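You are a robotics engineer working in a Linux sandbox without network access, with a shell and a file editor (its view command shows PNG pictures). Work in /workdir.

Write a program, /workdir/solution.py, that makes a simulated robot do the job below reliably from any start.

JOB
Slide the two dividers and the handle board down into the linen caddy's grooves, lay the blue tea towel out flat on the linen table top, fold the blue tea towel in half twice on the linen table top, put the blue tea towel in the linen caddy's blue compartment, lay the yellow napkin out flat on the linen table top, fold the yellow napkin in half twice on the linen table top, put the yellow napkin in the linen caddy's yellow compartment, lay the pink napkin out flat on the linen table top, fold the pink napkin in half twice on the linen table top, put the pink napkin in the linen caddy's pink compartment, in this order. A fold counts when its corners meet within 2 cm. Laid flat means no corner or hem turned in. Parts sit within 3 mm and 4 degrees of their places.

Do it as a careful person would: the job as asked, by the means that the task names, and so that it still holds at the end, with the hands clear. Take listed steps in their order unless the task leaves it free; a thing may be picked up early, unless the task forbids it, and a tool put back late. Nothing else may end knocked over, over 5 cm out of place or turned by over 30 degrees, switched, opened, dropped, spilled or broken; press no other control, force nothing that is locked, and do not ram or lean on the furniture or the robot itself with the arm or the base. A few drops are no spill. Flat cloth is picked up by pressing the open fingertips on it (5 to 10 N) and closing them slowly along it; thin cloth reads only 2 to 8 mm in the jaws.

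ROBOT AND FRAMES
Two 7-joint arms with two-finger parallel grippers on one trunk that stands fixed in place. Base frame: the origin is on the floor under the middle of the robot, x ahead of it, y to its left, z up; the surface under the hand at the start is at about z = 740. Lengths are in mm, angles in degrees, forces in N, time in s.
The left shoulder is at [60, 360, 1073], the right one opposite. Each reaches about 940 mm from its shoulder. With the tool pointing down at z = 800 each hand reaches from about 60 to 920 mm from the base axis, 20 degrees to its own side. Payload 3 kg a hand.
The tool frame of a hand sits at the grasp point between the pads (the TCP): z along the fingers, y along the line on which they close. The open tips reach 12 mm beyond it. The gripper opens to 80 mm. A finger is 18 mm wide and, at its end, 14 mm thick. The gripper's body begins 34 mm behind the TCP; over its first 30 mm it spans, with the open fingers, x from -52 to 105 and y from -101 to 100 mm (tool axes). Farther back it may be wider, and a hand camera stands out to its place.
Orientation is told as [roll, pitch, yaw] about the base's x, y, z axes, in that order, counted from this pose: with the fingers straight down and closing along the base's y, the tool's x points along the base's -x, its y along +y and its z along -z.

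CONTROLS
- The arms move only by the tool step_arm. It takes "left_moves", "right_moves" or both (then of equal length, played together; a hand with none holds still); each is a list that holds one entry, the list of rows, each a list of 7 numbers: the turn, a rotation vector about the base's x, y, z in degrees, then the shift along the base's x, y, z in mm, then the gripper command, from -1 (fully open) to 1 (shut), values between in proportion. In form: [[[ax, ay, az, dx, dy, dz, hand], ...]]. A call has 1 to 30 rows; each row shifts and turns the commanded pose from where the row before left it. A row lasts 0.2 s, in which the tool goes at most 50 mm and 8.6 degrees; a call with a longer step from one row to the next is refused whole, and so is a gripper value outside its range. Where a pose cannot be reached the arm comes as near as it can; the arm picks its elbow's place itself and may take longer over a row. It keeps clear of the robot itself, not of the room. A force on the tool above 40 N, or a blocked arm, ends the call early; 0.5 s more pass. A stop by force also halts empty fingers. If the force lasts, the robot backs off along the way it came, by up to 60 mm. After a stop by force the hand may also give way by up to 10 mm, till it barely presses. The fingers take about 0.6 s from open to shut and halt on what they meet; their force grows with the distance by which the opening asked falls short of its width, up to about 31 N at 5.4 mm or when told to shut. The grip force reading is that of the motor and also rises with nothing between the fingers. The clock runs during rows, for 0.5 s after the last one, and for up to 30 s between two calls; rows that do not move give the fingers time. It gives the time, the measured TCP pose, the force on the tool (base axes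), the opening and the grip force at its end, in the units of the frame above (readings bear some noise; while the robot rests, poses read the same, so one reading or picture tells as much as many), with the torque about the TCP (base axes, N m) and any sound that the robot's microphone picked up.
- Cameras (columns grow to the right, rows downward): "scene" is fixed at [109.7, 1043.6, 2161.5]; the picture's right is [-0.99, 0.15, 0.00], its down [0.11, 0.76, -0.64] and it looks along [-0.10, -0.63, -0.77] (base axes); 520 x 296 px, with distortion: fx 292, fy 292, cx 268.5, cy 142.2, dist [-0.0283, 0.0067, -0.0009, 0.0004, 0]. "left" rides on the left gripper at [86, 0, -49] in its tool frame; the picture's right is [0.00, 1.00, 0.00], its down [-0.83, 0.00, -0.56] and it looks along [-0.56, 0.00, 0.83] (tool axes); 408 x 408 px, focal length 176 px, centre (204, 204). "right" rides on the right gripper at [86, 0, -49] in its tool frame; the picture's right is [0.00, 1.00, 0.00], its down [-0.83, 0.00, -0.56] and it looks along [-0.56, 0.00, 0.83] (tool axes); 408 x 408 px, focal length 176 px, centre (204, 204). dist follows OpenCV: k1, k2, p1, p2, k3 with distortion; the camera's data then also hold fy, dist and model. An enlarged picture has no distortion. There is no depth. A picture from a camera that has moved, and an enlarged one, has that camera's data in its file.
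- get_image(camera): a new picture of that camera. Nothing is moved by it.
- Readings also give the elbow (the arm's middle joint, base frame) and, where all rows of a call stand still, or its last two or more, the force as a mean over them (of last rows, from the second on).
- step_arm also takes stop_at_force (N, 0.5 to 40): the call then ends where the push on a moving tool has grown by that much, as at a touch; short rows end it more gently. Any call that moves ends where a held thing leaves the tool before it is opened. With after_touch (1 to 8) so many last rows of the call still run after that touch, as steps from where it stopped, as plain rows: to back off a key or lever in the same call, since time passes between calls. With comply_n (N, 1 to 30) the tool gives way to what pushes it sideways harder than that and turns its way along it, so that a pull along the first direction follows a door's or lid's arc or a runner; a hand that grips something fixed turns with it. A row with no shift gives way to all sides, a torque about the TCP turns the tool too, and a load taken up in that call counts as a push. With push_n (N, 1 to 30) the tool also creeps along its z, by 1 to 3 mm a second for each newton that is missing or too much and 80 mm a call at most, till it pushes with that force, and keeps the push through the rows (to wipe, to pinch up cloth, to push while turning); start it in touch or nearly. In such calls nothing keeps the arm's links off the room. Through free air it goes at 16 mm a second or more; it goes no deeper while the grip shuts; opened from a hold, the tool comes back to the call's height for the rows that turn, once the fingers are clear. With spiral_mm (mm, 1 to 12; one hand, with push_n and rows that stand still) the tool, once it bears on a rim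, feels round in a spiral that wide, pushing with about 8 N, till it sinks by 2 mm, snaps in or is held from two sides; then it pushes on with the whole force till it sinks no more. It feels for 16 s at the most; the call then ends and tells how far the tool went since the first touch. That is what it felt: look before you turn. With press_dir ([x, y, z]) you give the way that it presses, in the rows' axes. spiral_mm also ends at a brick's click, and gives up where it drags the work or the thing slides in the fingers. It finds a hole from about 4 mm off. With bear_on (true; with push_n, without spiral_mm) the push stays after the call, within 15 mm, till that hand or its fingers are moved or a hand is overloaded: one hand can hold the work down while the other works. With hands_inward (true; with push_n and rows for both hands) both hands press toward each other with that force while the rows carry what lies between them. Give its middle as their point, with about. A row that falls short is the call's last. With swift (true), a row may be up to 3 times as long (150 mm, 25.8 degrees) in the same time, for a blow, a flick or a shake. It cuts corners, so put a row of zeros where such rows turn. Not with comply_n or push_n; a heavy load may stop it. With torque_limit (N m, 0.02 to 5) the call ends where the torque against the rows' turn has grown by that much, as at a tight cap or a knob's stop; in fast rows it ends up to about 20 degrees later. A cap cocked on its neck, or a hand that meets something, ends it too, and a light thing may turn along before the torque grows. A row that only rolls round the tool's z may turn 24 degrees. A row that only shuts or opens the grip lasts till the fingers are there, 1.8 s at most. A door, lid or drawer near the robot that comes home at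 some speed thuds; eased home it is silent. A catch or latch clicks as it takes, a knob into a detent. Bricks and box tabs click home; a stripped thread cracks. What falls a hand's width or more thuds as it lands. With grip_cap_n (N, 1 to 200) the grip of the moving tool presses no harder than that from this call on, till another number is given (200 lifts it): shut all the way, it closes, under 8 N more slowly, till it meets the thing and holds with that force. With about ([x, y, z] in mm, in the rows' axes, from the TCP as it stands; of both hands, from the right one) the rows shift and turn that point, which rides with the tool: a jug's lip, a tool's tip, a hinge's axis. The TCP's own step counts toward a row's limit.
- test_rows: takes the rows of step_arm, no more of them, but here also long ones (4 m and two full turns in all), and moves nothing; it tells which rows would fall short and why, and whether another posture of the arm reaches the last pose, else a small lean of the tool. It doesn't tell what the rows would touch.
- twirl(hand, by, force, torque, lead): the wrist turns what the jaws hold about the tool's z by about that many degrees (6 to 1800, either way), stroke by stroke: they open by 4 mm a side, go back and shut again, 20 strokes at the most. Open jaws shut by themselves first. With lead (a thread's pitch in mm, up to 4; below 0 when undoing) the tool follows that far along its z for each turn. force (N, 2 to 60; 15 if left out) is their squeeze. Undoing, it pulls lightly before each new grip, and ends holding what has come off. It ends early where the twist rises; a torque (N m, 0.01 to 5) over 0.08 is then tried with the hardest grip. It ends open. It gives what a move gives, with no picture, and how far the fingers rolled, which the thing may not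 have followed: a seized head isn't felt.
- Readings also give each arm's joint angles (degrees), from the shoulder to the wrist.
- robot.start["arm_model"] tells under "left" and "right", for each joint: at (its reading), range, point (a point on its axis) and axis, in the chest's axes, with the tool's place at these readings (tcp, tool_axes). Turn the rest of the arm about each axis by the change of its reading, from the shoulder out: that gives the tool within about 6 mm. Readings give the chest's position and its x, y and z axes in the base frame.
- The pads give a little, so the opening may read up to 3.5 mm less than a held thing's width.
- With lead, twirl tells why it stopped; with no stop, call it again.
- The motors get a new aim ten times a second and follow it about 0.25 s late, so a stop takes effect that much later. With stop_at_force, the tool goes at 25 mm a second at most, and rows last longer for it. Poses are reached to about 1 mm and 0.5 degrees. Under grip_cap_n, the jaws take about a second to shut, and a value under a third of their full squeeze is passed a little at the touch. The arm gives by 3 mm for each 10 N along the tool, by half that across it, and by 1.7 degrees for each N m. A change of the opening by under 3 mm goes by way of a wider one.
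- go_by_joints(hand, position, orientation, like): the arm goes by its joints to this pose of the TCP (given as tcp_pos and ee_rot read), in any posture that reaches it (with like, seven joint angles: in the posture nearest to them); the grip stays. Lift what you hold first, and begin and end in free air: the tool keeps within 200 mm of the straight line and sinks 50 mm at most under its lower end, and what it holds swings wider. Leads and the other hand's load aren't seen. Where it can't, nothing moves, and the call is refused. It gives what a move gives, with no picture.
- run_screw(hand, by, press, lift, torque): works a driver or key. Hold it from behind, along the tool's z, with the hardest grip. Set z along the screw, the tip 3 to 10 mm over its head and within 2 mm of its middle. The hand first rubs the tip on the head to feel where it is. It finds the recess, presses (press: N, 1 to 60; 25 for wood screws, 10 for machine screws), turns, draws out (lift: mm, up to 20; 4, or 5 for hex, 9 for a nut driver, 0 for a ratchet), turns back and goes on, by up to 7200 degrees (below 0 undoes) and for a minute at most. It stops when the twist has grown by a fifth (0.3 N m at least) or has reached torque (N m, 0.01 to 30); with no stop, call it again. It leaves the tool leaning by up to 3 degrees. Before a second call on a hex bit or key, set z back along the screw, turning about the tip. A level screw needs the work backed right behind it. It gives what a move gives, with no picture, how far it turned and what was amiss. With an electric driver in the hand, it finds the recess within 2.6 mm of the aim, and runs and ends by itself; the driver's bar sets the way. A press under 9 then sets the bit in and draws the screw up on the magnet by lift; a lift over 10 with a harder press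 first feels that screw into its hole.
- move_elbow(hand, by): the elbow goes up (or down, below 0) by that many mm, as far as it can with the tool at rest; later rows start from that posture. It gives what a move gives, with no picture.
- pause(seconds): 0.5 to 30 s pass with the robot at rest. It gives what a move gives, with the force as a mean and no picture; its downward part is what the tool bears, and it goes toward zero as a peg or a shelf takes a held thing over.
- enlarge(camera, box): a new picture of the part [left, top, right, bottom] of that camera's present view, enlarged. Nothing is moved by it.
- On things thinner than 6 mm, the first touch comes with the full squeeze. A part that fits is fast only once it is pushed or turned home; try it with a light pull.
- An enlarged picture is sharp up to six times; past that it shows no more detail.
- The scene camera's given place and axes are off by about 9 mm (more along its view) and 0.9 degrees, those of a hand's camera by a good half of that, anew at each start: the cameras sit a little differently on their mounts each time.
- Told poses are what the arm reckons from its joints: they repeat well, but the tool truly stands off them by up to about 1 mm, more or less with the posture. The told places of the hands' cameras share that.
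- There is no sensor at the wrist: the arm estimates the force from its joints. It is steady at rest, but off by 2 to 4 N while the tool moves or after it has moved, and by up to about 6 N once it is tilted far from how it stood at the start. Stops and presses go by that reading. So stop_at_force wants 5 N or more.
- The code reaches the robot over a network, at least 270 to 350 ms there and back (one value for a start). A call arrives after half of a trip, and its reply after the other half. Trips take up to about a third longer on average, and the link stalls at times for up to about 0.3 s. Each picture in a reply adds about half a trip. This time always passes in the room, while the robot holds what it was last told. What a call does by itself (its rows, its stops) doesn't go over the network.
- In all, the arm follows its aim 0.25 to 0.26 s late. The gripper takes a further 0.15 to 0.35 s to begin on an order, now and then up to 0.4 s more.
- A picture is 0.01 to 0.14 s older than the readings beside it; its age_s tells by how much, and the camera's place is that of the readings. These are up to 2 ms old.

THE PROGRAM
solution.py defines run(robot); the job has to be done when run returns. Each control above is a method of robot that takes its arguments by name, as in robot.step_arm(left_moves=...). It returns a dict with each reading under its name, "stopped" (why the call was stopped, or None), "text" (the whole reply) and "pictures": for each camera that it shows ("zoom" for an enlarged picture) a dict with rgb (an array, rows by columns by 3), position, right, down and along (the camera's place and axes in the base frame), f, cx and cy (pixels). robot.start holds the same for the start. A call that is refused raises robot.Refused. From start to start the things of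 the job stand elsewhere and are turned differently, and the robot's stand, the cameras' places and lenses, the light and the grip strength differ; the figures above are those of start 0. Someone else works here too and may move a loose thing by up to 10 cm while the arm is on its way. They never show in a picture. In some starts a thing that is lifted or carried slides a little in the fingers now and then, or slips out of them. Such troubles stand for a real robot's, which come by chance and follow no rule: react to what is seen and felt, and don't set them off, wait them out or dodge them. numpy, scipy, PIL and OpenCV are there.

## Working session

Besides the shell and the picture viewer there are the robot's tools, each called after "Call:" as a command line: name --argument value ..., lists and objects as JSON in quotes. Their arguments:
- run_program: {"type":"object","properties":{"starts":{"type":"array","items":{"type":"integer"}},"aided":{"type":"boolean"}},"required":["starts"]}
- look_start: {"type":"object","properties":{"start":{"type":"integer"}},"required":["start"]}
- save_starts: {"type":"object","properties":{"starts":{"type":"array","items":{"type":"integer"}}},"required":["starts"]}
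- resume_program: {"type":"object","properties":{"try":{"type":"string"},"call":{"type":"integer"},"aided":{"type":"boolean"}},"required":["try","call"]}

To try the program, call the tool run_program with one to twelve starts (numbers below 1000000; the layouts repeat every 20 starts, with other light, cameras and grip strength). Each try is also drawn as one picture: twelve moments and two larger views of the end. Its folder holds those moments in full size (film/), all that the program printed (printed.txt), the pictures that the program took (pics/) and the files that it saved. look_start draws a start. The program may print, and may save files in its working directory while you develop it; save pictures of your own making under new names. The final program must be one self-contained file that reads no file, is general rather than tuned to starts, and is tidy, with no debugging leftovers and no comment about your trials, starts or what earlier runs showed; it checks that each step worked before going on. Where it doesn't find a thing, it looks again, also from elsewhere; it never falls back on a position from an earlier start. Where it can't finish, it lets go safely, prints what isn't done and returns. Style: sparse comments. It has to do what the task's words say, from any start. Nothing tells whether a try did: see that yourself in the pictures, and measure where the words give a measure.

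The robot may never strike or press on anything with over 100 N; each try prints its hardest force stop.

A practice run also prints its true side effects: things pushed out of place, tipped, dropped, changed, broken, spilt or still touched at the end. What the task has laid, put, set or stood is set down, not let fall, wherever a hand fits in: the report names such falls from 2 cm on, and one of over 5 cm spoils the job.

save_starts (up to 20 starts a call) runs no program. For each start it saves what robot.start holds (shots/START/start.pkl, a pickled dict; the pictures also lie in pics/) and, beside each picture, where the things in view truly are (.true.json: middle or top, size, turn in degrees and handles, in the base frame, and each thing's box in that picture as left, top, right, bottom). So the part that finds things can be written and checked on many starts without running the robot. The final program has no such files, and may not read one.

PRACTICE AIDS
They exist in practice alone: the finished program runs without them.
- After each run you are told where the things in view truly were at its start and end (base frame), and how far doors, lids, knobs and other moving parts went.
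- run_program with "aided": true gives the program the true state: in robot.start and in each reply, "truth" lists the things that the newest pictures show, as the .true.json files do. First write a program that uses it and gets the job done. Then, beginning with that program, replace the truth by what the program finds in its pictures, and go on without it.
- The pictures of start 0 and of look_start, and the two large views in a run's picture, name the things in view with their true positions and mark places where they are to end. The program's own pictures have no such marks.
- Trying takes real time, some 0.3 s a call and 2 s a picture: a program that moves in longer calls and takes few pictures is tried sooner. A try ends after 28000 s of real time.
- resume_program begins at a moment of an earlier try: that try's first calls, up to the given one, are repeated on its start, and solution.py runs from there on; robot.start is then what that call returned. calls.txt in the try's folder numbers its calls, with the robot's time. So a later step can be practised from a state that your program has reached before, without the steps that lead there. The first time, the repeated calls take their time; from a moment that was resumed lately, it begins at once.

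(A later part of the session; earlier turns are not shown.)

```bash
cd /workdir; cat src/c1_caddy.py; sed -n 1,260p src/c2_boards.py
```

```text
FLOOR = TABLE + 8
RIM = TABLE + 48
CADDY = vec(262, 125)
PATCH = vec(50, 85)
GREEN = vec(-0.31, 0.15)
MOUNT_DOUBT = vec(4, 4, 8, 0.6, 0.6, 0.6)
# Each compartment's place along the caddy, and its patch's tint against the caddy's green.
COMPARTMENTS = {'yellow': (-166.0, vec(0.24, -0.44)), 'blue': (0.0, vec(-0.17, 0.39)), 'pink': (166.0, vec(0.44, 0.19))}
# The gripper's body, back, camera and wrist: their span in the tool's x, half width and end in z.
HAND_PARTS = ((-24, 24, 101, -34), (-52, 0, 18, -34), (0, 105, 18, -40), (-70, 105, 101, -100))
SQUARE = np.array([(-1, -1), (1, -1), (1, 1), (-1, 1)], float)


def placed(pose, points):
    """Points given in the frame (x, y, heading), in the base frame."""
    points = np.asarray(points, float)
    return pose[:2] + points[..., :1] * along(pose[2]) + points[..., 1:2] * along(pose[2] + 90)


def raised(points, z):
    points = np.asarray(points, float)[..., :2]
    return np.concatenate([points, np.full(points.shape[:-1] + (1,), z)], -1)


def strung(*points):
    """Points every few mm along the line through these."""
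    return np.concatenate([np.linspace(a, b, int(norm(np.subtract(a, b)) / 4) + 2) for a, b in zip(points, points[1:])])


def touches(points, way, opening, margin=4.0):
    """True if the hand would touch the table or one of these points on its way in to this way point."""
    axes = tool_axes(way.turn)
    x, y, z = ((points - way.at) @ axes).T
    hit = (np.abs(x) < 9 + margin) & (np.abs(y) < opening / 2 + 18 + margin - 0.3 * z) & (z < TIP + margin / 2)
    for first, last, half, depth in HAND_PARTS:
        hit |= (x > first - margin) & (x < last + margin) & (np.abs(y) < half + margin) & (z < margin + depth)
        hit |= min((way.at + axes @ (a, b, depth))[2] for a in (first, last) for b in (-half, half)) < TABLE + margin
    return bool(hit.any())


def spot_caddy(view):
    """The caddy's rough pose from its three patches, or None."""
    plan = Plan(view, (100, -800), (1200, 400), FLOOR, 4)
    tint = np.where(plan.seen[..., None], cv2.blur(chroma(plan.rgb), (7, 7)), np.nan)
    best, pose = 0.45, None
    for angle in range(-30, 31, 4):
        def seen_at(*point):
            return np.roll(tint, -np.rint(placed(vec(0, 0, angle), point) / 4).astype(int), (0, 1))

        shares = []
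        for place, contrast in COMPARTMENTS.values():
            for x, y in SQUARE:
                step = seen_at(place + 24 * x, 55 * y) - seen_at(place + 70 * x, 55 * y)
                shares.append(np.clip(1 - np.linalg.norm(step - contrast, axis=-1) / norm(contrast), 0, 1))
        score = cv2.blur(np.nan_to_num(shares).mean(0), (3, 13))
        if score.max() > best:
            best, pose = score.max(), vec(*plan.xy[np.unravel_index(score.argmax(), score.shape)], angle)
    return pose


def patch_levels(view, covered=()):
    tint = chroma(view.rgb, 0.7)
    return {colour: tint @ contrast / (contrast @ contrast)
            for colour, (_, contrast) in COMPARTMENTS.items() if colour not in covered}


def patches(view, levels, pose):
    """The scene of the coloured patches in one view."""
    return [(view, raised(placed(pose, SQUARE * PATCH + (COMPARTMENTS[colour][0], 0)), FLOOR), level)
            for colour, level in levels.items()]


class Table:
    """Where the caddy stands and which part of the table top is free to work on."""

    def __init__(self, arms, eyes):
        self.arms, self.eyes = arms, eyes
        self.filled, self.holder = [], None
        self.caddy = self.find_caddy()
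        views = self.calibrate()
        self.front = self.front_edge(views['right'][::2])
        self.back = self.front + 321
        for hand in HANDS:
            plan = Plan(views[hand][0], (self.front + 10, self.right + 15), (self.back, self.right + 300), TABLE, 2)
            eyes.wood[hand] = commonest(chroma(plan.rgb)[plan.seen])

    @property
    def right(self):
        return placed(self.caddy, SQUARE * CADDY)[:, 1].max()

    def fixtures(self):
        """Points along the top edges of the caddy and of the leaflet behind the work place."""
        rim = strung(*raised(placed(self.caddy, SQUARE[[0, 1, 2, 3, 0]] * CADDY), RIM))
        handle = strung(*raised(placed(self.caddy, [(CADDY[0] - 8, -100), (CADDY[0] - 8, 100)]), RIM + 30))
        leaflet = [strung((self.front + 491, self.right + 90, z), (self.front + 491, self.right + 560, z))
                   for z in np.arange(TABLE, TABLE + 280, 20)]
        return np.concatenate([rim, handle, *leaflet])

    def find_caddy(self):
        pose = spot_caddy(View(self.arms.robot.start['pictures']['right']))
        for camera in ((420, -380, 1180), (600, -300, 1180), (350, -150, 1180)):
            if pose is None:
                self.eyes.go('right', camera, vec(0, 15, 0))
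                pose = spot_caddy(self.eyes.whole('right'))
        if pose is None:
            raise Failed('the caddy is not to be seen')
        return pose

    def calibrate(self):
        """Measures the caddy's pose and both cameras' mounts from several sides; gives the views."""
        x, y, _ = self.caddy
        stations = {'right': [((x - 200, y + 50, 1050), (0, 18, 0)), ((x - 80, y - 70, 990), (0, 14, 90)),
                              ((x, y - 20, 1040), (0, 10, 160))],
                    'left': [((x - 240, max(y + 210, -170), 1080), (0, 0, -55)),
                             ((x - 80, max(y + 250, -110), 1100), (0, 0, -115))]}
        views = {hand: [] for hand in HANDS}
        for hand, poses in stations.items():
            for camera, turn in poses:
                self.eyes.go(hand, camera, vec(*turn))
                views[hand].append(self.eyes.whole(hand))
        levels = {view: patch_levels(view) for hand in HANDS for view in views[hand]}

        def scene(values):
            items = []
            for hand, mount in zip(HANDS, values[3:].reshape(2, 6)):
                for view in views[hand]:
                    view.correct(mount)
                    items += patches(view, levels[view], values[:3])
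            return items

        found, agreeing = fit_outlines(np.r_[self.caddy, np.zeros(12)], np.r_[30, 30, 10, MOUNT_DOUBT, MOUNT_DOUBT],
                                       scene, (24, 12, 5, 3))
        if agreeing < 400:
            raise Failed('the caddy could not be measured')
        self.caddy = found[:3]
        self.eyes.mount = dict(zip(HANDS, found[3:].reshape(2, 6)))
        return views

    def front_edge(self, views):
        """The table's near edge: where it cuts off the dark stand of the robot in every view."""
        end = placed(self.caddy, SQUARE * CADDY)[:, 0].min()
        steps = []
        for view in views:
            plan = Plan(view, (end - 150, self.caddy[1] - 100), (end - 4, self.caddy[1] + 280), TABLE)
            light = plan.rgb[..., 0] / (plan.rgb[-10:, :, 0].mean() + 1)
            both = plan.seen[6:] & plan.seen[:-6]
            steps.append(((light[6:] - light[:-6]) * both).mean(1))
        return plan.low[0] + 7 + int(np.argmax(np.min(steps, 0)))

    def measure_caddy(self, hand):
        """Updates the caddy's pose from where the hand stands; true if the patches were seen."""
        view = self.eyes.whole(hand)
        levels, mount = patch_levels(view, self.filled), self.eyes.mount[hand]

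        def scene(values):
            view.correct(mount + np.r_[view.told[1][2] * values[3], 0, 0, 0])
            return patches(view, levels, values[:3])

        found, agreeing = fit_outlines(np.r_[self.caddy, 0], (20, 20, 5, 1), scene, (16, 6, 2.5))
        if agreeing > 55:
            self.caddy = found[:3]
        return agreeing > 55

    def refind_caddy(self):
        for aside in ((-110, -60), (0, -20), (-180, 30)):
            self.eyes.go('right', raised(self.caddy[:2] + aside, 1100), vec(0, 15, 90))
            if self.measure_caddy('right'):
                return
            pose = spot_caddy(self.eyes.whole('right'))
            if pose is not None:
                self.caddy = pose
        raise Failed('the caddy is not to be seen')


Board = namedtuple('Board', 'name groove height')
BOARDS = (Board('near divider', -83.0, 40.0), Board('far divider', 83.0, 40.0), Board('handle board', -249.0, 70.0))
HALF_BOARD = 119.5
WAIST = 20.0
IN_HOLDER = TABLE + 5
SLOT = 38.0
OFF_CENTRE = 45.0
CARRY = TABLE + 75

# A board's pose is its middle, WAIST above its foot, then its heading, pitch and roll.


def board_axes(poses):
    """The directions along a board, through it and up it."""
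    return np.moveaxis(Rotation.from_euler('ZYX', np.asarray(poses)[..., 3:], degrees=True).as_matrix(), -1, 0)


def board_top(board, run):
    return np.interp(np.abs(run), (55, HALF_BOARD), (board.height, 40)) - WAIST


def board_corners(board, pose):
    runs = (-HALF_BOARD, HALF_BOARD, -55, 55)[:2 if board.height == 40 else 4]
    face = [(run, -WAIST) for run in runs[:2]] + [(run, board_top(board, run)) for run in runs]
    return pose[:3] + np.array([(run, side, up) for run, up in face for side in (-3, 3)]) @ board_axes(pose)


def board_edges(board, pose):
    run = np.linspace(-HALF_BOARD, HALF_BOARD, 60)
    edges = [np.c_[run, 0 * run, up] for up in (board_top(board, run), 0 * run, 0 * run - WAIST)]
    return pose[:3] + np.concatenate(edges) @ board_axes(pose)


def upright(place, foot):
    return vec(place[0], place[1], foot + WAIST, place[2], 0, 0)


def board_level(view, wood):
    """1 where the picture is white or pale green, 0 on the wood."""
    u, v = np.moveaxis(chroma(view.rgb, 1.0) - wood, -1, 0)
    return np.clip((v - u) / 0.28, -0.2, 1.2)


def board_evidence(board, view, wood):
    """Where the picture has this board's colour."""
    u, v = np.moveaxis(chroma(view.rgb, 0.7) - wood, -1, 0)
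    light = cv2.GaussianBlur(view.rgb[..., 1].astype(np.float32), (0, 0), 0.7)
    light /= np.median(light[np.hypot(u, v) <= np.percentile(np.hypot(u, v), 20)])
    towel = cv2.morphologyEx((v - u > 0.75).astype(np.uint8), cv2.MORPH_CLOSE, np.ones((9, 9)))
    pale = ramp(v - u, 0.08, 0.18) * ramp(v - u, 0.8, 0.65) * (1 - towel) * ramp(u + v, 0.25, 0.18)
    if board.height > 40:
        own = pale * ramp(u + v, 0.06, -0.06) * ramp(light, 2.0, 1.6)
    else:
        own = pale * (1 - ramp(u + v, -0.04, -0.1) * ramp(light, 2.0, 1.6)) * ramp(light, 0.6, 0.9)
    return np.where(view.past_fingers(), own, np.nan)


def changes(view, before):
    """Where a picture differs from an earlier one taken from the same place."""
    rows, columns = np.indices(view.rgb.shape[:2]) + 0.5
    earlier = sample(before.rgb, before.pixel(view.ground(np.dstack([columns, rows]), FLOOR + 15)))
    now, then = (np.log(cv2.GaussianBlur(rgb.astype(np.float32), (0, 0), 0.9) + 8) for rgb in (view.rgb, earlier))
    step = np.nan_to_num(now - then)
    return ramp(np.abs(step - np.median(step, (0, 1))).max(-1), 0.04, 0.14)


def board_scores(board, poses, evidence):
    """How well boards in these poses fill the evidence of each view, with none just outside their outlines."""
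    along_it, through, up = (axis[:, None] for axis in board_axes(poses))
    run = np.linspace(-112, 112, 12)[:, None]
    middle = poses[:, None, :3]
    foot, top = (middle + along_it * run + up * height for height in (-WAIST, board_top(board, run)))
    ends = np.concatenate([middle + along_it * end + up * height for end in (-126, 126) for height in (-14, 0, 14)], 1)
    scores = []
    for view, image in evidence:
        def seen(*points, unknown):
            return np.nan_to_num(sample(image, view.pixel(np.concatenate(points, 1))), nan=unknown).mean(1)

        side = np.cross(along_it, view.position - middle)
        side /= np.linalg.norm(side, axis=-1, keepdims=True) * np.sign((side * up).sum(-1, keepdims=True) + 1e-9)
        thick = 3 * np.abs((side * through).sum(-1, keepdims=True))
        inside = seen(foot + side * (1.5 - thick), (2 * foot + top) / 3, top + side * (thick - 1.5), unknown=0.3)
        outside = seen(foot - side * (thick + 4), top + side * (thick + 4), unknown=0.2)
        scores.append(inside - 0.8 * outside - 0.2 * seen(ends, unknown=0.2))
    return np.mean(scores, 0)


def search_boards(board, evidence, low, high, standing):
    """Likely poses of such boards within the box, best first, each with its score."""
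    random = np.random.default_rng(0)
    heights = [IN_HOLDER + 36] if standing else np.arange(TABLE + 4, RIM + 45, 6)
    cells = np.stack(np.meshgrid(np.arange(low[0], high[0], 3), np.arange(low[1], high[1], 3), heights), -1)
    cells = cells.reshape(len(cells), -1, 3)
    support = np.mean([np.nan_to_num(sample(image, view.pixel(cells)), nan=0.3) for view, image in evidence], 0)
    cells = cells[support > min(0.7, 0.75 * support.max())]
    if len(cells) < 10:
        return []
    first, second = cells[random.integers(len(cells), size=(2, 200000))]
    span = np.linalg.norm(second - first, axis=1)
    first, second, span = (a[(span > 60) & (span < 235)][:6000] for a in (first, second, span))
    if not len(span):
        return []
    way = (second - first) / span[:, None]
    poses = np.c_[(first + second) / 2 + way * ((HALF_BOARD - span / 2) * random.uniform(-1, 1, len(span)))[:, None],
                  np.degrees(np.arctan2(way[:, 1], way[:, 0])), -np.degrees(np.arcsin(way[:, 2])),
                  random.choice((-90, -45, 0, 0, 45, 90), len(span))]
    spread = vec(1, 1, 1, 0.6, 0.6, 3)
    if standing:
        poses[:, [2, 4, 5]] = IN_HOLDER + WAIST, 0, 0
        spread *= (1, 1, 0, 1, 0, 0)

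    def rated(poses):
        along_it, _, up = board_axes(poses)
        lowest = poses[:, 2] - HALF_BOARD * np.abs(along_it[:, 2]) - WAIST * np.abs(up[:, 2])
        outside = (poses[:, :2] < low) | (poses[:, :2] > high)
        return board_scores(board, poses, evidence) - 0.02 * np.maximum(TABLE - lowest, 0) - outside.any(1)

    poses = poses[np.argsort(-rated(poses))[:120]]
    for turn, size in enumerate(np.geomspace(6, 0.5, 36)):
        steps = random.normal(size=(len(poses), 24, 6)) * spread * size * (random.random((len(poses), 24, 6)) < 0.5)
        steps[..., :3] += board_axes(poses)[0][:, None] * random.normal(size=(len(poses), 24, 1)) * 2 * size
        steps[:, 0] = 0
        tries = poses[:, None] + steps
        scores = rated(tries.reshape(-1, 6)).reshape(len(poses), -1)
        order = np.argsort(-scores.max(1))[:max(24, 120 - 12 * turn)]
        poses, scores = tries[order, scores.argmax(1)[order]], scores.max(1)[order]
    return list(zip(scores, poses))


def stands(pose):
    along_it, through, _ = board_axes(pose)
    return abs(along_it[2]) < 0.07 and abs(through[2]) < 0.25 and pose[2] < IN_HOLDER + WAIST + 7


class Fitter:
    """Takes the boards from wherever they are and slides them into their grooves."""

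    def __init__(self, arms, eyes, table):
        self.arms, self.eyes, self.table = arms, eyes, table
        self.seated, self.waiting, self.before = [], [], None
        self.low = vec(table.front - 10, table.right - 290)
        self.high = vec(table.front + 500, table.right + 400)

    def survey(self, aside):
        """Three views of the caddy and the table beside it."""
        x, y = (self.low + self.high) / 2
        corners = raised(self.low + (self.high - self.low) * (SQUARE + 1) / 2, FLOOR)
        stations = [((x - 170, y - 20, 1200), 0), ((min(x + 110, 640), min(y + 60, -100), 1170), 0), ((x - 20, y - 200, 1200), 30)]
        return [self.eyes.aim('right', vec(*camera) + aside, corners, yaw) for camera, yaw in stations]

    def evidence(self, board, views):
        return [(view, board_evidence(board, view, self.eyes.wood['right'])) for view in views]

    def beside_caddy(self, board, views, standing=True):
        """The poses of the boards of this kind that are not yet in the caddy, nearest first."""
        evidence, found = self.evidence(board, views), []
        for _ in range(2 if board is BOARDS[0] else 1):
            best = search_boards(board, evidence, (self.low[0], self.table.right + 60), self.high, standing)[:1]
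            if best and best[0][0] > (0.4 if standing else 0.6):
                found.append(best[0][1])
                for view, image in evidence:
                    outline = cv2.convexHull(view.pixel(board_corners(board, found[-1])).astype(np.int32))
                    cv2.fillConvexPoly(image, outline, 0)
                    cv2.polylines(image, [outline], True, 0, 3)
        return sorted(found, key=lambda pose: pose[0])

    def find(self, board):
        """The board's pose: where the scene has changed since its first sight, or else beside the caddy."""
        views, first_sight = self.survey((0, 0, 0)), self.before is None
        found = self.beside_caddy(board, views)
        if not first_sight:
            evidence = [(view, image * changes(view, before))
                        for (view, image), before in zip(self.evidence(board, views), self.before)]
            best = search_boards(board, evidence, self.low, self.high, False)[:1]
            if best and best[0][0] > (0.7 if len(found) > (board is BOARDS[0]) else 0.37):
                return best[0][1]
        if found and first_sight:
            self.before, self.waiting = views, [board_edges(board, pose) for pose in found[1:]]
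            if board is not BOARDS[-1]:
                self.waiting += [board_edges(BOARDS[-1], pose) for pose in self.beside_caddy(BOARDS[-1], views)]
        for aside in ((-40, 130, -30), (-90, -70, -60)):
            if not found:
                views = self.survey(aside)
                found = self.beside_caddy(board, views) or self.beside_caddy(board, views, False)
        if not found:
            raise Failed(f'the {board.name} is not to be seen')
        if first_sight:
            self.note_holder(board, found[0])
        return found[0]

    def note_holder(self, board, pose):
        """The holder lies under a board that has not been touched yet."""
        facing = wrap(pose[3] + 90, 0, 180)
        self.table.holder = vec(*(pose[:2] + along(facing) * SLOT * (1 - BOARDS.index(board))), facing)

    def obstacles(self):
        seated = [board_edges(board, upright(self.groove(board), FLOOR)) for board in self.seated]
        return np.concatenate([self.table.fixtures(), *seated, *self.waiting])

    def groove(self, board):
        return vec(*placed(self.table.caddy, (board.groove, 0)), self.table.caddy[2] + 90)

    def bench(self):
        return vec(self.table.front + 175, self.table.right + 120, 0)

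    def holds(self, hand, least=2, most=12):
        return least < self.arms.width(hand) < most

    def reaches(self, hand, stops):
        """Clears the other hand away if this one can go through these way points."""
        other = OTHER[hand]
        aside = self.arms.make_room(other, SIDE[other] * max(SIDE[other] * stop.at[1] for stop in stops))
        if not self.arms.can({hand: stops, other: [aside] * len(stops)}):
            return False
        self.arms.move({other: aside})
        return True

    def hold_at(self, hand, place, foot, height, lean=0.0, offset=OFF_CENTRE):
        """The way point at which this hand holds an upright board at this height over its foot."""
        turn = closing_along(hand, place[2] + 90)
        outboard = tool_axes(turn)[:, 0]
        turn = leaning(turn, along(wrap(place[2] + 90, 0, 180)), lean)
        return Way(vec(*place[:2], foot) + outboard * offset - tool_axes(turn)[:, 2] * height, turn)

    def at_groove(self, board, hand, height):
        return [self.hold_at(hand, self.groove(board) - (8, 0, 0), foot, height) for foot in (CARRY, FLOOR)]

    def choose_hold(self, board, place):
        """A hand that reaches both the board and its groove, how high it grips and how far it leans."""
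        for lean in (0, 4, 8, 12):
            for hand in ('right', 'left'):
                height = next((h for h in board.height - vec(10, 7, 4) if not touches(
                    self.obstacles(), self.hold_at(hand, place, IN_HOLDER, h, lean), 0, 3)), board.height - 1)
                stops = [self.hold_at(hand, place + (8, 0, 0), foot, height, lean) for foot in (CARRY, IN_HOLDER, CARRY)]
                if self.reaches(hand, stops + self.at_groove(board, hand, height)):
                    return hand, height, lean
        return None

    def measure(self, board, hand, corners_for, start, doubt):
        """Fits the board's outline in a close-up of its outboard half; None if it is not there."""
        axes, at = tool_axes(self.arms.turn(hand)), self.arms.at(hand)
        view = self.eyes.close_up(hand, [at + axes @ p for p in ((112, 0, 45), (5, 0, 20))])
        level = board_level(view, self.eyes.wood[hand])
        found, agreeing = fit_outlines(start, doubt, lambda values: [(view, corners_for(values), level)], (14, 6, 2))
        return found if agreeing > 16 else None

    def pick(self, board, pose, hand, height, lean):
        """Grips a standing board and lifts it; gives the grip's height over its foot, or None."""
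        arms, place = self.arms, pose[[0, 1, 3]]
        foot = TABLE if norm(place[:2] - self.bench()[:2]) < 60 else IN_HOLDER
        opening = 28 if board.height == 40 else 52
        over = self.hold_at(hand, place, foot + 48, board.height - 1, lean)
        arms.follow({hand: [Way(over.at + (0, 0, 60), over.turn, opening), over]})

        def leaning_pose(p):
            pose = upright(p, foot) + (0, 0, 0, 0, 0, p[3])
            return pose + np.r_[(board_axes(pose)[2] - (0, 0, 1)) * WAIST, 0, 0, 0]
```

```bash
cd /workdir; sed -n 260,480p src/c2_boards.py; cat src/e_run.py
```

```text
        found = self.measure(board, hand, lambda p: board_corners(board, leaning_pose(p)), np.r_[place, 0], (10, 10, 4, 3))
        if found is None:
            return None
        place, hold = found[:3], self.hold_at(hand, found[:3], foot, height, lean)
        slant = raised(board_axes(leaning_pose(found))[2] + tool_axes(hold.turn)[:, 2], 0) * height * (0.8 if opening < 30 else 0.3)
        arms.move({hand: Way(hold.at + slant - tool_axes(hold.turn)[:, 2] * 30, hold.turn)})
        if not arms.move({hand: Way(hold.at + slant)}, step=8, stop_at_force=12):
            arms.follow({hand: [hold, Way(opening=SHUT)]})
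        height = arms.at(hand)[2] - foot
        if not self.holds(hand):
            arms.grip([hand], opening)
            return None
        arms.follow({hand: [Way(arms.at(hand) - tool_axes(hold.turn)[:, 2] * 25),
                            self.hold_at(hand, place, CARRY, height, lean)]}, step=12)
        return height

    def in_hand(self, board, hand, height):
        """The board's pose in the tool's frame, taken with y and z reversed."""
        axes, at = tool_axes(self.arms.turn(hand)) * (1, -1, -1), self.arms.at(hand)
        return self.measure(board, hand, lambda p: at + board_corners(board, p) @ axes.T,
                            vec(-OFF_CENTRE, 0, WAIST - height, 0, 0, 0), (10, 0.7, 0.15, 0.4, 0.6, 0.3))

    def above_groove(self, board, hand, grip, foot):
        place = self.groove(board)
        turn = closing_along(hand, place[2] + 90) - (0, 0, grip[3])
        return Way(vec(*place[:2], foot + WAIST) - tool_axes(turn) @ (grip[:3] * (1, -1, -1)), turn)

    def threading(self, board, entry):
        """Way points that feed the far end of the board into its groove, and then the end under the camera."""
        outboard, sideways, _ = tool_axes(entry.turn).T
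        middle = raised(self.groove(board), RIM)

        def way(out, near, far):
            (near_aside, near_up), (far_aside, far_up) = near, far
            tilt, swing = np.degrees(vec(near_up - far_up, near_aside - far_aside) / (2 * HALF_BOARD))
            turn = leaning(entry.turn, outboard, tilt) - (0, 0, swing)
            shift = outboard * out + sideways * (near_aside + far_aside) / 2 + (0, 0, (near_up + far_up) / 2)
            return Way(middle + shift + tool_axes(turn) @ tool_axes(entry.turn).T @ (entry.at - middle), turn)

        parts = np.linspace(0, 1, 45)
        sweep = 3 * np.sin(6 * np.pi * parts) * np.minimum(1, 4 - 4 * parts)
        return ([way(1, (aside, 12 - 7 * part), (aside, 3 - 10 * part)) for part, aside in zip(parts, sweep)]
                + [way(max(-3.5, 1 - 30 * part), (aside, 5 - 16 * part), (0, -7 - 3 * part)) for part, aside in zip(parts, sweep)])

    def slide_in(self, board, hand, height):
        """Lines the held board up with its grooves and lowers it; true if it went all the way down."""
        arms, grip = self.arms, self.in_hand(board, hand, height)
        if grip is None or abs(grip[4]) > 4:
            return False
        high, low = (self.above_groove(board, hand, grip, foot) for foot in (CARRY, RIM + 10))
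        inland = vec(max(0, self.table.front + 140 - high.at[0]), 0, 0)
        arms.follow({hand: [Way(high.at + inland, high.turn), Way(low.at + inland * 0.6 + (0, 0, 4)), low]}, step=25)
        if not self.holds(hand) or not self.table.measure_caddy(hand):
            return False
        entry = self.above_groove(board, hand, grip, RIM)
        ways = self.threading(board, entry)
        arms.settle(hand, ways[0], 1.0)
        aim = entry.at - 1.5 * tool_axes(entry.turn)[:, 0]
        if not arms.follow({hand: ways + [Way(aim - (0, 0, 14), entry.turn)]}, stop_at_force=18):
            arms.move({hand: Way(aim - (0, 0, 50), entry.turn)}, step=5, stop_at_force=8)
        return self.holds(hand) and arms.at(hand)[2] - entry.at[2] < FLOOR - RIM + 7

    def press_home(self, board, hand):
        """Lets go and presses on the board's top; true if that is where it belongs at both ends."""
        arms, top = self.arms, FLOOR + board.height + TIP
        arms.follow({hand: [Way(opening=26), Way((*arms.at(hand)[:2], top + 20))]}, step=15)
        heights = []
        for run in (45, -45):
            spot = placed(self.groove(board), (run, 0))
            arms.move({hand: Way((*spot, top + 15), None, SHUT)}, step=25, rest=2)
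            arms.move({hand: Way((*spot, top - 8))}, step=4, stop_at_force=7)
            heights.append(arms.at(hand)[2] - top)
            arms.shift([hand], (0, 0, 15))
        arms.rise(TABLE + 150)
        return np.abs(heights).max() < 3.5

    def stand_on_bench(self, hand, height, offset=OFF_CENTRE):
        """Presses the held board's foot on the free table, so that it sits level; gives the grip's height."""
        arms = self.arms
        arms.move({hand: Way((*arms.at(hand)[:2], max(arms.at(hand)[2], CARRY + 20 + height)))}, step=12)
        stops = [self.hold_at(hand, self.bench(), foot, height, 0, offset) for foot in (CARRY + 20, TABLE + 45, TABLE - 20)]
        arms.follow({hand: stops[:2]}, step=25)
        if self.holds(hand):
            arms.move({hand: stops[2]}, step=5, stop_at_force=8)
        return arms.at(hand)[2] - TABLE

    def let_go(self, hand, opening=30):
        self.arms.grip([hand], opening, rest=1)
        self.arms.shift([hand], -50 * tool_axes(self.arms.turn(hand))[:, 2], step=15)

    def rescue_grips(self, board, pose):
        """Grips on a fallen board, best first: hand, way point, opening, offset along the board and its up direction."""
        along_it, through, up = board_axes(pose)
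        if board.height == 40 and up[2] < 0:
            up = -up
        grips = []
        for run in (55, -55, 75, -75, 35, -35, 95, -95, 0):
            top = board_top(board, run)
            flat = through * np.sign(through[2])
            for point, outward, opening in ((up * (top - 8), up, 34.0),
                                            (up * (top - WAIST) / 2 + flat * 8, flat, min(80, top + WAIST + 22))):
                for hand in HANDS if outward[2] > 0.55 else ():
                    for sense in (1, -1):
                        axes = np.array([sense * along_it, np.cross(-outward, sense * along_it), -outward]).T
                        turn = Rotation.from_matrix(axes * (-1, 1, -1)).as_euler('xyz', degrees=True)
                        turn[2] = wrap(turn[2], -80 * SIDE[hand])
                        way = Way(pose[:3] + along_it * run + point, turn, opening)
                        cost = (2 * (1 - outward[2]) + abs(abs(run) - 55) / 100 + 0.5 * (run * sense < 30)
                                + abs(turn[2] + 80 * SIDE[hand]) / 400 - SIDE[hand] * way.at[1] / 3000)
                        if abs(turn[2] + 80 * SIDE[hand]) < 115:
                            grips.append((cost, hand, way, outward is up, run * sense, up))
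        return [grip[1:] for grip in sorted(grips, key=lambda grip: grip[0])]

    def rescue(self, board, pose, skip):
        """Takes up a board that lies, leans or stands out of reach.

        Gives the hand and its grip's height if it can go on to the groove; else it leaves the board on the free table."""
        arms, obstacles = self.arms, self.obstacles()
        for hand, way, edgewise, offset, up in self.rescue_grips(board, pose):
            back = Way(way.at - tool_axes(way.turn)[:, 2] * 45, way.turn, way.opening)
            high = Way((*back.at[:2], max(CLEAR + 30, back.at[2] + 20)), way.turn, way.opening)
            bench = self.hold_at(hand, self.bench(), CARRY, 30, 0, offset)
            if not touches(obstacles, way, way.opening, 3) and self.reaches(hand, [high, back, way, high, bench]):
                skip -= 1
                if skip < 0:
                    break
        else:
            return self.drag_clear(pose)
        arms.follow({hand: [high, back]})
        arms.move({hand: Way(way.at + tool_axes(way.turn)[:, 2] * 2)}, step=6, stop_at_force=7)
        arms.shift([hand], (0, 0, 1))
        arms.grip([hand], SHUT)
        if not (self.holds(hand) if edgewise else self.holds(hand, 30, 76)):
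            return self.let_go(hand, way.opening)
        arms.shift([hand], (0, 0, 90), step=12)
        if not edgewise and offset >= 30:
            handed = self.hand_over(board, hand, offset, np.sign(tool_axes(way.turn)[:, 1] @ up))
            if handed:
                hand, offset, edgewise = OTHER[hand], handed, True
        if edgewise:
            height = self.stand_on_bench(hand, board_top(board, offset) + WAIST - 8, offset)
            if not (30 < offset < 60 and self.holds(hand) and self.reaches(hand, self.at_groove(board, hand, height))):
                return self.let_go(hand)
            arms.shift([hand], (0, 0, CARRY - TABLE), step=15)
            return hand, height
        stops = [self.hold_at(hand, self.bench(), z, TIP, 0, offset) for z in (CARRY + 30, TABLE + 30, TABLE - 5)]
        arms.follow({hand: stops[:2]}, step=25)
        arms.move({hand: stops[2]}, step=5, stop_at_force=7)
        self.let_go(hand, way.opening)

    def drag_clear(self, pose):
        """Presses on a board that lies on the table and slides it to where the hand fits round it."""
        arms, top = self.arms, pose[:3] + (0, 0, TIP + 3)
        for hand in ('right', 'left') if pose[1] > self.table.right and pose[2] < TABLE + 15 else ():
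            high, low, end = (Way(at, SQUARE_ON[hand], 20) for at in (top + (0, 0, 100), top, raised(self.bench() + (0, 20, 0), top[2])))
            if not touches(self.obstacles(), low, 20, 3) and self.reaches(hand, [high, low, end]):
                arms.follow({hand: [high, Way(top + (0, 0, 18))]})
                arms.move({hand: Way(top - (0, 0, 8))}, step=5, stop_at_force=7)
                arms.shift([hand], end.at - top, step=10, push_n=6)
                return arms.rise()

    def hand_over(self, board, giver, offset, upward):
        """Passes a board held flat to the other hand, which takes its top edge; gives that grip's offset, or None."""
        arms, taker, side = self.arms, OTHER[giver], SIDE[giver]
        taken = max(OFF_CENTRE, 110 - offset)
        up = vec(0, -side, 1) / np.sqrt(2)
        for upward in (upward, -upward)[:2 if board.height == 40 else 1]:
            yaws = (0, 180 * side) if upward == -side else (-180 * side, 0)
            turns = [leaning(vec(0, 0, yaw), (0, toward), 45) for yaw, toward in zip(yaws, (-side, side))]
            (give_x, _, give_z), (take_x, _, take_z) = (tool_axes(turn).T for turn in turns)
            for x, y in ((150, 0), (190, 0), (150, 80), (150, -80), (110, 0), (230, 0)):
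                middle = vec(self.table.front + x, max(y, self.table.right + 60), TABLE + 170)
                give = Way(middle + give_x * offset + up * (board_top(board, offset) - WAIST) / 2 - give_z * 8, turns[0])
                take = Way(middle + take_x * taken + up * (board_top(board, taken) - 8), turns[1], 40)
                ready = Way(take.at - take_z * 90, take.turn, 40)
                away = Way(give.at - give_z * 70)
                if arms.can({giver: [give, Way(), away], taker: [ready, take, Way()]}):
                    arms.rise(TABLE + 170)
                    arms.move({giver: give, taker: ready}, step=30)
                    if self.holds(giver, 30, 76) and not arms.move({taker: take}, step=8, stop_at_force=8):
                        arms.grip([taker], SHUT)
                    if not self.holds(taker):
                        arms.follow({taker: [Way(opening=40), ready]})
                        arms.move({taker: arms.make_room(taker, self.bench()[1])})
                        return None
                    arms.follow({giver: [Way(opening=80), away]}, step=15)
                    arms.move({giver: arms.make_room(giver, self.bench()[1])})
                    return taken
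        return None

    def fit(self, board):
        self.before = None
        fumbles = 0
        for _ in range(12):
            pose = self.find(board)
            choice = self.choose_hold(board, pose[[0, 1, 3]]) if stands(pose) and pose[1] > self.table.right + 60 else None
            if choice:
                hand, height, fumbles = choice[0], self.pick(board, pose, *choice), 0
            else:
                hand, height = self.rescue(board, pose, fumbles % 4) or (None, None)
                fumbles += 1
            for _ in range(4):
                if height is None or not self.holds(hand):
                    break
                if self.slide_in(board, hand, height):
                    if self.press_home(board, hand):
                        self.seated.append(board)
                        self.waiting = []
                        return
                    break
                if self.holds(hand):
                    height = self.stand_on_bench(hand, height)
                    self.arms.shift([hand], (0, 0, CARRY - TABLE), step=15)
            if height is not None and self.holds(hand):
                self.stand_on_bench(hand, height)
                self.let_go(hand)
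        raise Failed(f'the {board.name} would not go into its grooves')


def run(robot):
    arms = Arms(robot)
    eyes = Eyes(robot, arms)
    to_do = [f'fit the {board.name}' for board in BOARDS] + [f'lay out, fold and stow the {cloth.name}' for cloth in CLOTHS]
    try:
        table = Table(arms, eyes)
        fitter = Fitter(arms, eyes, table)
        for board in BOARDS:
            fitter.fit(board)
            del to_do[0]
        for cloth in CLOTHS:
            Linen(cloth, arms, eyes, table, fitter.obstacles).put_away()
            del to_do[0]
    except (Failed, robot.Refused) as reason:
        print(f'Stopped: {reason}. Not done: {"; ".join(to_do)}.')
    arms.release()
```

```bash
cd /workdir; sed -n 1,380p src/d_cloth.py
```

```text
Cloth = namedtuple('Cloth', 'name colour long short')
CLOTHS = (Cloth('blue tea towel', 'blue', 393.0, 258.0),
          Cloth('yellow napkin', 'yellow', 251.0, 251.0),
          Cloth('pink napkin', 'pink', 251.0, 251.0))
Grasp = namedtuple('Grasp', 'score ends whole side')
Oblong = namedtuple('Oblong', 'middle facing depth width corners')
HOLDER = vec(55, 70)
NEAREST = 245.0
PINCH = 40.0
OVERHANG = 22.0
TIME_LIMIT = 3300.0
OVERVIEW = vec(200, 255)
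STOWING_TURNS = ((0, 0), (0, -9), (0, 8), (0, 14), (0, 20), (180, 0), (180, 14), (180, 26), (180, 32))


def pair(middle, line, gap, z, out=0.0, back=0.0, opening=None):
    """Way points for both hands back to back on a line, leaning apart and leaning back."""
    ways = {}
    for hand in HANDS:
        outward = along(line) * SIDE[hand]
        turn = leaning(leaning(SQUARE_ON[hand] + (0, 0, line - 90), -outward, out), along(line + 90), back)
        ways[hand] = Way(raised(middle + outward * gap / 2, z), turn, opening)
    return ways


def chain(*stops):
    return {hand: [stop[hand] for stop in stops] for hand in stops[0]}


def backed(grips, by):
    return {hand: way._replace(at=way.at - tool_axes(way.turn)[:, 2] * by) for hand, way in grips.items()}


def clearance(grips):
    """How near the middle lines of the two hands' bodies and cameras come to each other."""
    spine = np.r_[np.linspace((0, -101, -50), (0, 101, -50), 15), np.linspace((0, 0, -50), (95, 0, -50), 7)]
    left, right = (way.at + spine @ tool_axes(way.turn).T for way in grips.values())
    return np.linalg.norm(left[:, None] - right, axis=-1).min()


def skim_length(hang):
    """How far the hands go while they lay hanging cloth down: its hem must trail before it takes weight."""
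    return 130 + (hang - 49) / 0.8


def fingertips(spots, x, z, lean, opening=None):
    """Way points with the fingers tipped forwards and the end of the rear pad at this x and height."""
    ways = {}
    for hand, y in spots.items():
        turn = leaning(SQUARE_ON[hand], vec(1, 0), lean)
        _, closing, fingers = tool_axes(turn).T
        ways[hand] = Way(vec(x, y, TABLE + z) - TIP * fingers + closing * np.sign(closing[0]) * (opening or 0) / 2, turn, opening)
    return ways


def oblong(shape):
    """The rectangle that an outline follows; its depth lies in the direction that faces away from the robot."""
    box = cv2.boxPoints(cv2.minAreaRect(shape.contour)).astype(float)
    box = box[np.argsort([heading(p - box.mean(0)) for p in box])]
    lines = []
    for a, b in zip(box, np.roll(box, -1, 0)):
        way = unit(b - a)
        on, off = (shape.points - a) @ way, (shape.points - a) @ across(way)
        near = shape.points[(on > 12) & (on < norm(b - a) - 12) & (np.abs(off) < 30)]
        line = cv2.fitLine(near.astype(np.float32), cv2.DIST_HUBER, 0, 0.01, 0.01).ravel() if len(near) > 20 else np.r_[way, a]
        lines.append((line[2:], line[:2]))
    corners = np.array([p + u * np.linalg.lstsq(np.array([u, -v]).T, q - p, rcond=None)[0][0]
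                        for (p, u), (q, v) in zip(np.roll(lines, 1, 0), lines)], float)
    corners = min((np.roll(corners, k, 0) for k in range(4)), key=lambda c: abs(heading(c[1] + c[2] - c[0] - c[3])))
    deep, wide = (SQUARE.T @ corners) / 2
    return Oblong(corners.mean(0), heading(deep - across(wide)), norm(deep), norm(wide), corners)


def spans(shape, frame, corner):
    """The depth and width of an outline at one corner of its rectangle, counted from the opposite sides."""
    near = shape.points[np.linalg.norm(shape.points - frame.corners[corner], axis=1) < 45] - frame.corners[corner - 2]
    sides = [unit(frame.corners[corner - k] - frame.corners[corner - 2]) for k in ((1, 3) if corner % 2 else (3, 1))]
    return vec(*(np.abs(near @ across(side)).max(initial=0) for side in sides))


class Linen:
    """Lays out, folds and stows one cloth."""

    def __init__(self, cloth, arms, eyes, table, fixtures):
        self.cloth, self.arms, self.eyes, self.table, self.fixtures = cloth, arms, eyes, table, fixtures
        self.diagonal = np.hypot(cloth.long, cloth.short)
        self.random = np.random.default_rng(0)
        self.lane = self.left = self.place = self.plan = self.wood = self.room = None
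        self.tail, self.missed = vec(0, 0), []

    def obstacles(self):
        grid = np.stack(np.meshgrid(*(np.linspace(-half - 6, half + 6, 25) for half in HOLDER)), -1).reshape(-1, 2)
        return np.concatenate([self.fixtures(), raised(placed(self.table.holder, grid), TABLE + 17)])

    def glance(self, middle, half):
        """Takes a picture of this part of the table from above."""
        middle = vec(max(middle[0], self.table.front - 16 + half[0]), middle[1])
        hand = 'left' if middle[1] > 40 else 'right'
        camera = (min(middle[0], 700), middle[1] + 20 * SIDE[hand], TABLE + np.clip(1.85 * max(half), 300, 470))
        self.eyes.go(hand, camera, SQUARE_ON[hand] + (0, 12, 0))
        self.plan, self.wood = self.eyes.plan(hand, middle - half, middle + half), self.eyes.wood[hand]

    def outline(self, cloth):
        """The outline of a cloth in the last picture, or None."""
        x, y = np.moveaxis(self.plan.xy, -1, 0)
        outline = self.plan.outline(cloth_mask(self.plan, cloth.colour, self.wood) & (x > self.table.front - 4) & (y > self.table.right))
        return Shape(outline) if outline is not None and cv2.contourArea(outline.astype(np.float32)) > 3000 else None

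    def choose_lane(self):
        """Clears a lane between the caddy and the other cloths, as near the robot's middle as it can be."""
        table, half = self.table, self.cloth.long / 2
        needed = table.right + self.cloth.long + 50
        for attempt in range(4):
            self.glance((table.front + 260, table.right + 560), vec(280, 255))
            others = [shape for shape in map(self.outline, CLOTHS[CLOTHS.index(self.cloth) + 1:]) if shape]
            near = [(point, shape) for shape in others for point in shape.points if point[0] < table.back - 20]
            point, shape = min(near, key=lambda item: item[0][1], default=((0, table.right + 780), None))
            if point[1] > needed or attempt == 3:
                break
            self.shove(point + unit(shape.middle - point) * 40, needed - point[1] + 30)
        self.left, own = point[1], self.outline(self.cloth)
        self.lane = max(table.right + half + 25, min(self.left - half - 20, max(0, table.right + half + 70)))
        self.place = vec(table.front + 170, self.lane) if own is None or own.middle[1] < self.lane + 180 else own.middle

    def shove(self, spot, by):
        """Presses on a cloth that lies in the way and slides it to the left."""
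        grip = {'left': Way(raised(spot, DOWN + 3), SQUARE_ON['left'], 30)}
        self.arms.travel(backed(grip, 110))
        if self.reachable(grip):
            self.touch_down(grip, 6)
            self.arms.shift(grip, (0, by, 0), step=15, push_n=6)
        self.arms.rise()

    def look(self, half=OVERVIEW):
        """The cloth's outline, looking elsewhere when it is not where it was left."""
        table = self.table
        elsewhere = [vec(table.front + x, table.right + y) for x in (190, 420) for y in (220, 600)]
        for middle in (self.place, *elsewhere):
            for _ in range(3):
                self.glance(middle, half)
                shape, half = self.outline(self.cloth), np.maximum(half, OVERVIEW) + (25, 0)
                if shape is None:
                    break
                low, high = shape.points.min(0), shape.points.max(0)
                middle = (low + high) / 2
                if (low > self.plan.xy[3, 3]).all() and (high < self.plan.xy[-4, -4]).all():
                    break
            if shape is not None:
                self.place = shape.middle
                self.map_room(shape)
                return shape
        if self.fetch():
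            return self.look()
        raise Failed(f'the {self.cloth.name} is not to be seen')

    def map_room(self, shape):
        """How far inside the cloth each point lies, where a fingertip can reach the table."""
        free = cv2.fillPoly(np.zeros(self.plan.seen.shape, np.uint8), [np.int32(shape.points - self.plan.low)[:, ::-1]], 1)
        holder = placed(self.table.holder, SQUARE * (HOLDER + 18))
        cv2.fillPoly(free, [np.int32(holder - self.plan.low)[:, ::-1]], 0)
        free[self.plan.xy[..., 1] < self.table.right + 18] = 0
        self.room = cv2.distanceTransform(free, cv2.DIST_L2, 5) - cv2.distanceTransform(1 - free, cv2.DIST_L2, 5)

    def bite(self, target, closing, swings):
        """The pinch nearest to a point with both fingertips on the cloth: its cost, place and swing."""
        steps = np.arange(-72, 73, 2.0)
        spots = target + np.stack(np.meshgrid(steps, steps), -1)
        base = np.linalg.norm(spots - target, axis=-1) + 10 * np.maximum(NEAREST - spots[..., 0], 0)
        for miss in self.missed:
            base += 2 * np.maximum(14 - np.linalg.norm(spots - miss, axis=-1), 0)

        def room(points):
            return np.nan_to_num(sample(self.room, (points - self.plan.low + 0.5)[..., ::-1]), nan=-50)

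        bites = []
        for swing in swings:
            tip = along(closing + swing) * PINCH / 2
            lack = 11 - np.min([room(spots + tip), room(spots - tip), room(spots) - 7], 0)
            cost = base + 0.2 * abs(swing) + 5 * np.maximum(lack, 0)
            bites.append((cost.min(), spots[np.unravel_index(cost.argmin(), cost.shape)], swing))
        return min(bites, key=lambda bite: bite[0])

    def holds(self, hands=HANDS):
        return all(self.arms.width(hand) > 0.8 for hand in hands)

    def reachable(self, grips, *then):
        obstacles = self.obstacles()
        if any(touches(obstacles, way, way.opening) for way in grips.values()):
            return False
        return self.arms.can(chain(backed(grips, 110), grips, *then), 50, 8.5)

    def stand_off(self):
        """Takes the empty hands up and apart."""
        arms = self.arms
        low = {hand: Way(arms.at(hand), arms.turn(hand)) for hand in HANDS if arms.at(hand)[2] < CLEAR - 20}
        if low:
            arms.move(backed(low, 100))
        gap = arms.at('left') - arms.at('right')
        if norm(gap) < 220:
            arms.move({hand: Way(arms.at(hand) + SIDE[hand] * (unit(gap) * 40 + (0, 80, 0)) + (0, 0, 30)) for hand in HANDS})

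    def touch_down(self, grips, force=7):
        """Presses the open fingertips on the cloth; true if they got there."""
        arms = self.arms
        for stop in (backed(grips, 110), backed(grips, 28)):
            if arms.move(stop) and any(arms.off(hand, stop[hand]) > 12 for hand in grips):
                return False
            if any(arms.off(hand, stop[hand]) > 4 for hand in grips):
                arms.move(stop)
        arms.move(backed(grips, 1.5), step=5, stop_at_force=10)
        arms.press(grips, force)
        return all(arms.at(hand)[2] < way.at[2] + 12 for hand, way in grips.items())

    def gather(self, hands):
        """Draws the pressed fingertips together along the cloth."""
        arms = self.arms
        for _ in range(3):
            widths = {hand: arms.width(hand) for hand in hands}
            count = int(max(widths.values()) / 10)
            ladders = {hand: np.linspace(width, min(width, 9), count + 1)[1:] for hand, width in widths.items()}
            if not count or not arms.follow({h: [Way(opening=w) for w in ladders[h]] for h in hands}, push_n=7, rest=2):
                break
        arms.follow({hand: [Way(arms.at(hand) + (0, 0, 3)), Way(opening=SHUT)] for hand in hands})
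        if max(arms.width(hand) for hand in hands) > 6:
            arms.grip(hands, SHUT, rest=2)

    def pinch(self, grips):
        """Gathers the cloth between the fingers; true if all these hands hold it."""
        arms = self.arms
        if self.touch_down(grips):
            self.gather(grips)
            if self.holds(grips):
                self.missed = []
                return True
        self.missed += [way.at[:2] for hand, way in grips.items() if not 0.8 < arms.width(hand) < 12]
        arms.grip(grips, PINCH, rest=1)
        self.stand_off()
        return False

    def let_go(self, hands, onward=(0, 0)):
        self.arms.grip(hands, 26, rest=1)
        self.arms.shift(hands, (*onward, 45), step=15)
        self.arms.rise()

    def put_down(self):
        """Lowers whatever the hands still hold onto the middle of the lane and lets go."""
        arms, middle = self.arms, vec(self.table.front + 170, self.lane)
        arms.rise(TABLE + 200)
        gap = np.clip(norm(arms.at('left') - arms.at('right')), 130, 0.8 * self.cloth.long)
        arms.follow(chain(*[pair(middle, 90, gap, TABLE + z, 8) for z in (self.cloth.short, 40)]), step=25)
        self.let_go(HANDS)
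        self.place, self.tail = middle, vec(0, 0)

    def lay(self, ways, step, within=60):
        """Carries the cloth through these way points; if that is cut short, puts it down and gives false."""
        self.arms.follow(ways, step=step)
        arrived = all(self.arms.off(hand, stops[-1]) < within for hand, stops in ways.items())
        if not arrived:
            self.put_down()
        return arrived

    def tighten(self, lift, most):
        """Lifts the cloth and draws the hands apart till it is taut; gives their distance, or None if it was lost."""
        arms = self.arms
        if arms.follow(chain(*lift), step=38, rest=2) and self.holds():
            arms.move(lift[-1])
        if not self.holds() or any(arms.off(hand, lift[-1][hand]) > 60 for hand in HANDS):
            return self.put_down()
        spare = (most - (arms.at('left') - arms.at('right'))[1]) / 2
        taut = arms.move({h: Way(arms.at(h) + (0, SIDE[h] * spare, 0)) for h in HANDS}, step=12, stop_at_force=6)
        if not self.holds():
            return self.put_down()
        return (arms.at('left') - arms.at('right'))[1] - (6 if taut else 0)

    def sweep(self, gap, track):
        """Way points for both hands side by side, from (x, y, height, lean) points."""
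        out = np.interp(gap, (130, 220), (12, 0))
        return chain(*[pair(vec(x, y), 90, gap, TABLE + z, out, lean) for x, y, z, lean in track])

    def grain(self, start, end, inward):
        """1 where the stripes run along this edge, -1 where they run across it."""
        grey = cv2.GaussianBlur(self.plan.rgb[..., 0], (0, 0), 1.2)
        points = np.linspace(start, end, 40)[3:-3, None] + inward * np.arange(12, 40, 2)[:, None]
        i, j = np.clip((points - self.plan.low).astype(int), 0, np.array(grey.shape) - 1).reshape(-1, 2).T
        slope = np.stack(np.gradient(grey), -1)[i, j]
        over, on = ((slope @ inward) ** 2).sum(), ((slope @ across(inward)) ** 2).sum()
        return (over - on) / (over + on + 1e-6)

    def rating(self, shape, corner):
        """How likely a corner of the outline is a free corner of the cloth; those that hung lowest are."""
        behind = (shape.points @ self.tail).max() - corner.at @ self.tail
        misses = sum(norm(corner.at - miss) < 60 for miss in self.missed)
        quality = corner.quality if corner.at[0] > self.table.front + 4 else -0.1
        return (0.15 + quality) * (0.3 + 0.7 * np.exp(-behind / 130)) * 0.5 ** misses

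    def edge_grasps(self, shape, corner, sense):
        """Ways to hold a corner and the straight edge that leaves it in this sense, each with its promise."""
        cloth, end = self.cloth, shape.points[corner.ends[sense < 0]]
        partners = [c.at for c in shape.corners if c is not corner and norm(c.at - end) < 30 and c.quality > 0.15]
        end = partners[0] if partners else end
        length, way = norm(end - corner.at), unit(end - corner.at)
        lengthwise = cloth.long == cloth.short or self.grain(corner.at, end, across(way) * sense) > -0.2
        side = cloth.long if lengthwise else cloth.short
        missing = side - length
        if lengthwise and -25 < missing < 50:
            # A shortfall is a hem turned in at one end, which only opens if the fingers keep off it.
            inset = 0 if partners and missing < 12 else max(missing, 10) + 14
            hung_lower = (corner.at - end) @ self.tail > 100
            yield 2.0 if inset else 3.0, (corner.at + way * inset * (not hung_lower), end - way * inset), True
        for spare in (30, 70, 120):
            reach = min(length, side) - spare
            promise = 1.4 * reach / side if not lengthwise else (0.3 + 0.9 * reach / side) * (0.6 if partners else 1)
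            yield promise, (corner.at, corner.at + way * reach), False

    def grasps(self, shape):
        """Pairs of points to lift the cloth by: a corner with one of its edges, or else two corners."""
        found = []
        for corner in shape.corners:
            rating = self.rating(shape, corner)
            for sense in (1, -1):
                found += [Grasp(rating * promise, ends, whole, 1) for promise, ends, whole in self.edge_grasps(shape, corner, sense)]
            for other in shape.corners:
                promise = 0.25 + 0.25 * norm(other.at - corner.at) / self.cloth.long
                found.append(Grasp(min(rating, self.rating(shape, other)) * promise, (corner.at, other.at), False, 0))
        return [grasp for grasp in found if norm(np.subtract(*grasp.ends)) > 130]

    def hoist(self, grips, x, z):
        """Way points that lift two pinched points and turn the line between them across the lane."""
        left, right = (grips[hand].at[:2] for hand in HANDS)
        middle, line, gap = (left + right) / 2, wrap(heading(left - right), 90), norm(left - right) - 8
        stops = [{hand: Way(raised(way.at, TABLE + 90), way.turn) for hand, way in grips.items()}]
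        for part in (1 / 3, 2 / 3, 1):
            stops.append(pair(middle + (vec(x, self.lane) - middle) * part, line + (90 - line) * part, gap,
                              TABLE + 90 + (z - 90) * min(1, 1.5 * part), abs(line - 90) * (1 - part) / 5))
        return stops

    def stance(self, grasp):
        """Grips for both hands on these two points, or None if they cannot get there."""
        ends = sorted(grasp.ends, key=lambda end: -end[1])
        for left, right in (ends, ends[::-1]):
            line = wrap(heading(left - right), 90)
            swings = [s for s in ((0,) if grasp.whole else (0, 30, -30, 60, -60)) if abs(line + s - 90) < 108]
            if abs(line - 90) > 108:
                continue
            bites = {hand: self.bite(end, line + 90, swings) for hand, end in zip(HANDS, (left, right))}
            if max(bite[0] for bite in bites.values()) > (55 if grasp.whole else 90):
                continue
            for out in (-3, 10, 18, -13):
                grips = {hand: pair(spot, line + swing, 0, DOWN, out, 0, PINCH)[hand] for hand, (_, spot, swing) in bites.items()}
                roomy = clearance(grips) > np.interp(abs(line - 90), (40, 80), (110, 170))
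                if roomy and self.reachable(grips, *self.hoist(grips, self.table.front + 120, 300)):
                    return grips
        return None

    def spread(self, grips):
        """Stretches the held edge and draws the cloth over the table's front edge onto the table."""
        arms, table, cloth, top = self.arms, self.table, self.cloth, 10 + 0.85 * self.diagonal
        gap = self.tighten(self.hoist(grips, table.front + 90, top), self.diagonal)
        if not gap:
            return
        gap, y, far = min(gap, 2 * (self.lane - table.right - 35)), self.lane, table.back - 30
        if gap < cloth.long - 110 and cloth.long > 300:
            far, beside = table.front + 356, self.lane - table.holder[1]
            y = table.holder[1] + np.copysign(max(abs(beside), 45), beside)
        ends = [(far - less, y, 38, lean) for less, lean in ((0, 8), (0, -14), (30, -14), (60, -14))]
        end = next((end for end in ends if arms.can(self.sweep(gap, [end]))), ends[-1])
        for near, lean, low in ((table.front - 34, 25, 0.6 * cloth.short), (table.front - 26, 45, 0.6 * cloth.short), (NEAREST, 25, top - 60)):
            track = [(near, y, top, lean), (near, y, low, lean), (near + 140, y, max(90, low - 70), 25)]
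            if arms.can(self.sweep(gap, track)):
                break
        if self.lay(self.sweep(gap, track + [end]), 38, 130):
            self.let_go(HANDS, (10, 0))
            self.place = vec((table.front + far) / 2 + 20, y)

    def smooth(self, grips):
        """Lays the cloth down towards the robot, lets the held hem hang out, and draws it back."""
        arms, table, cloth, y = self.arms, self.table, self.cloth, self.lane
        hang, far, near = cloth.short - 15, table.back - 20, max(NEAREST, table.front - 14)
```

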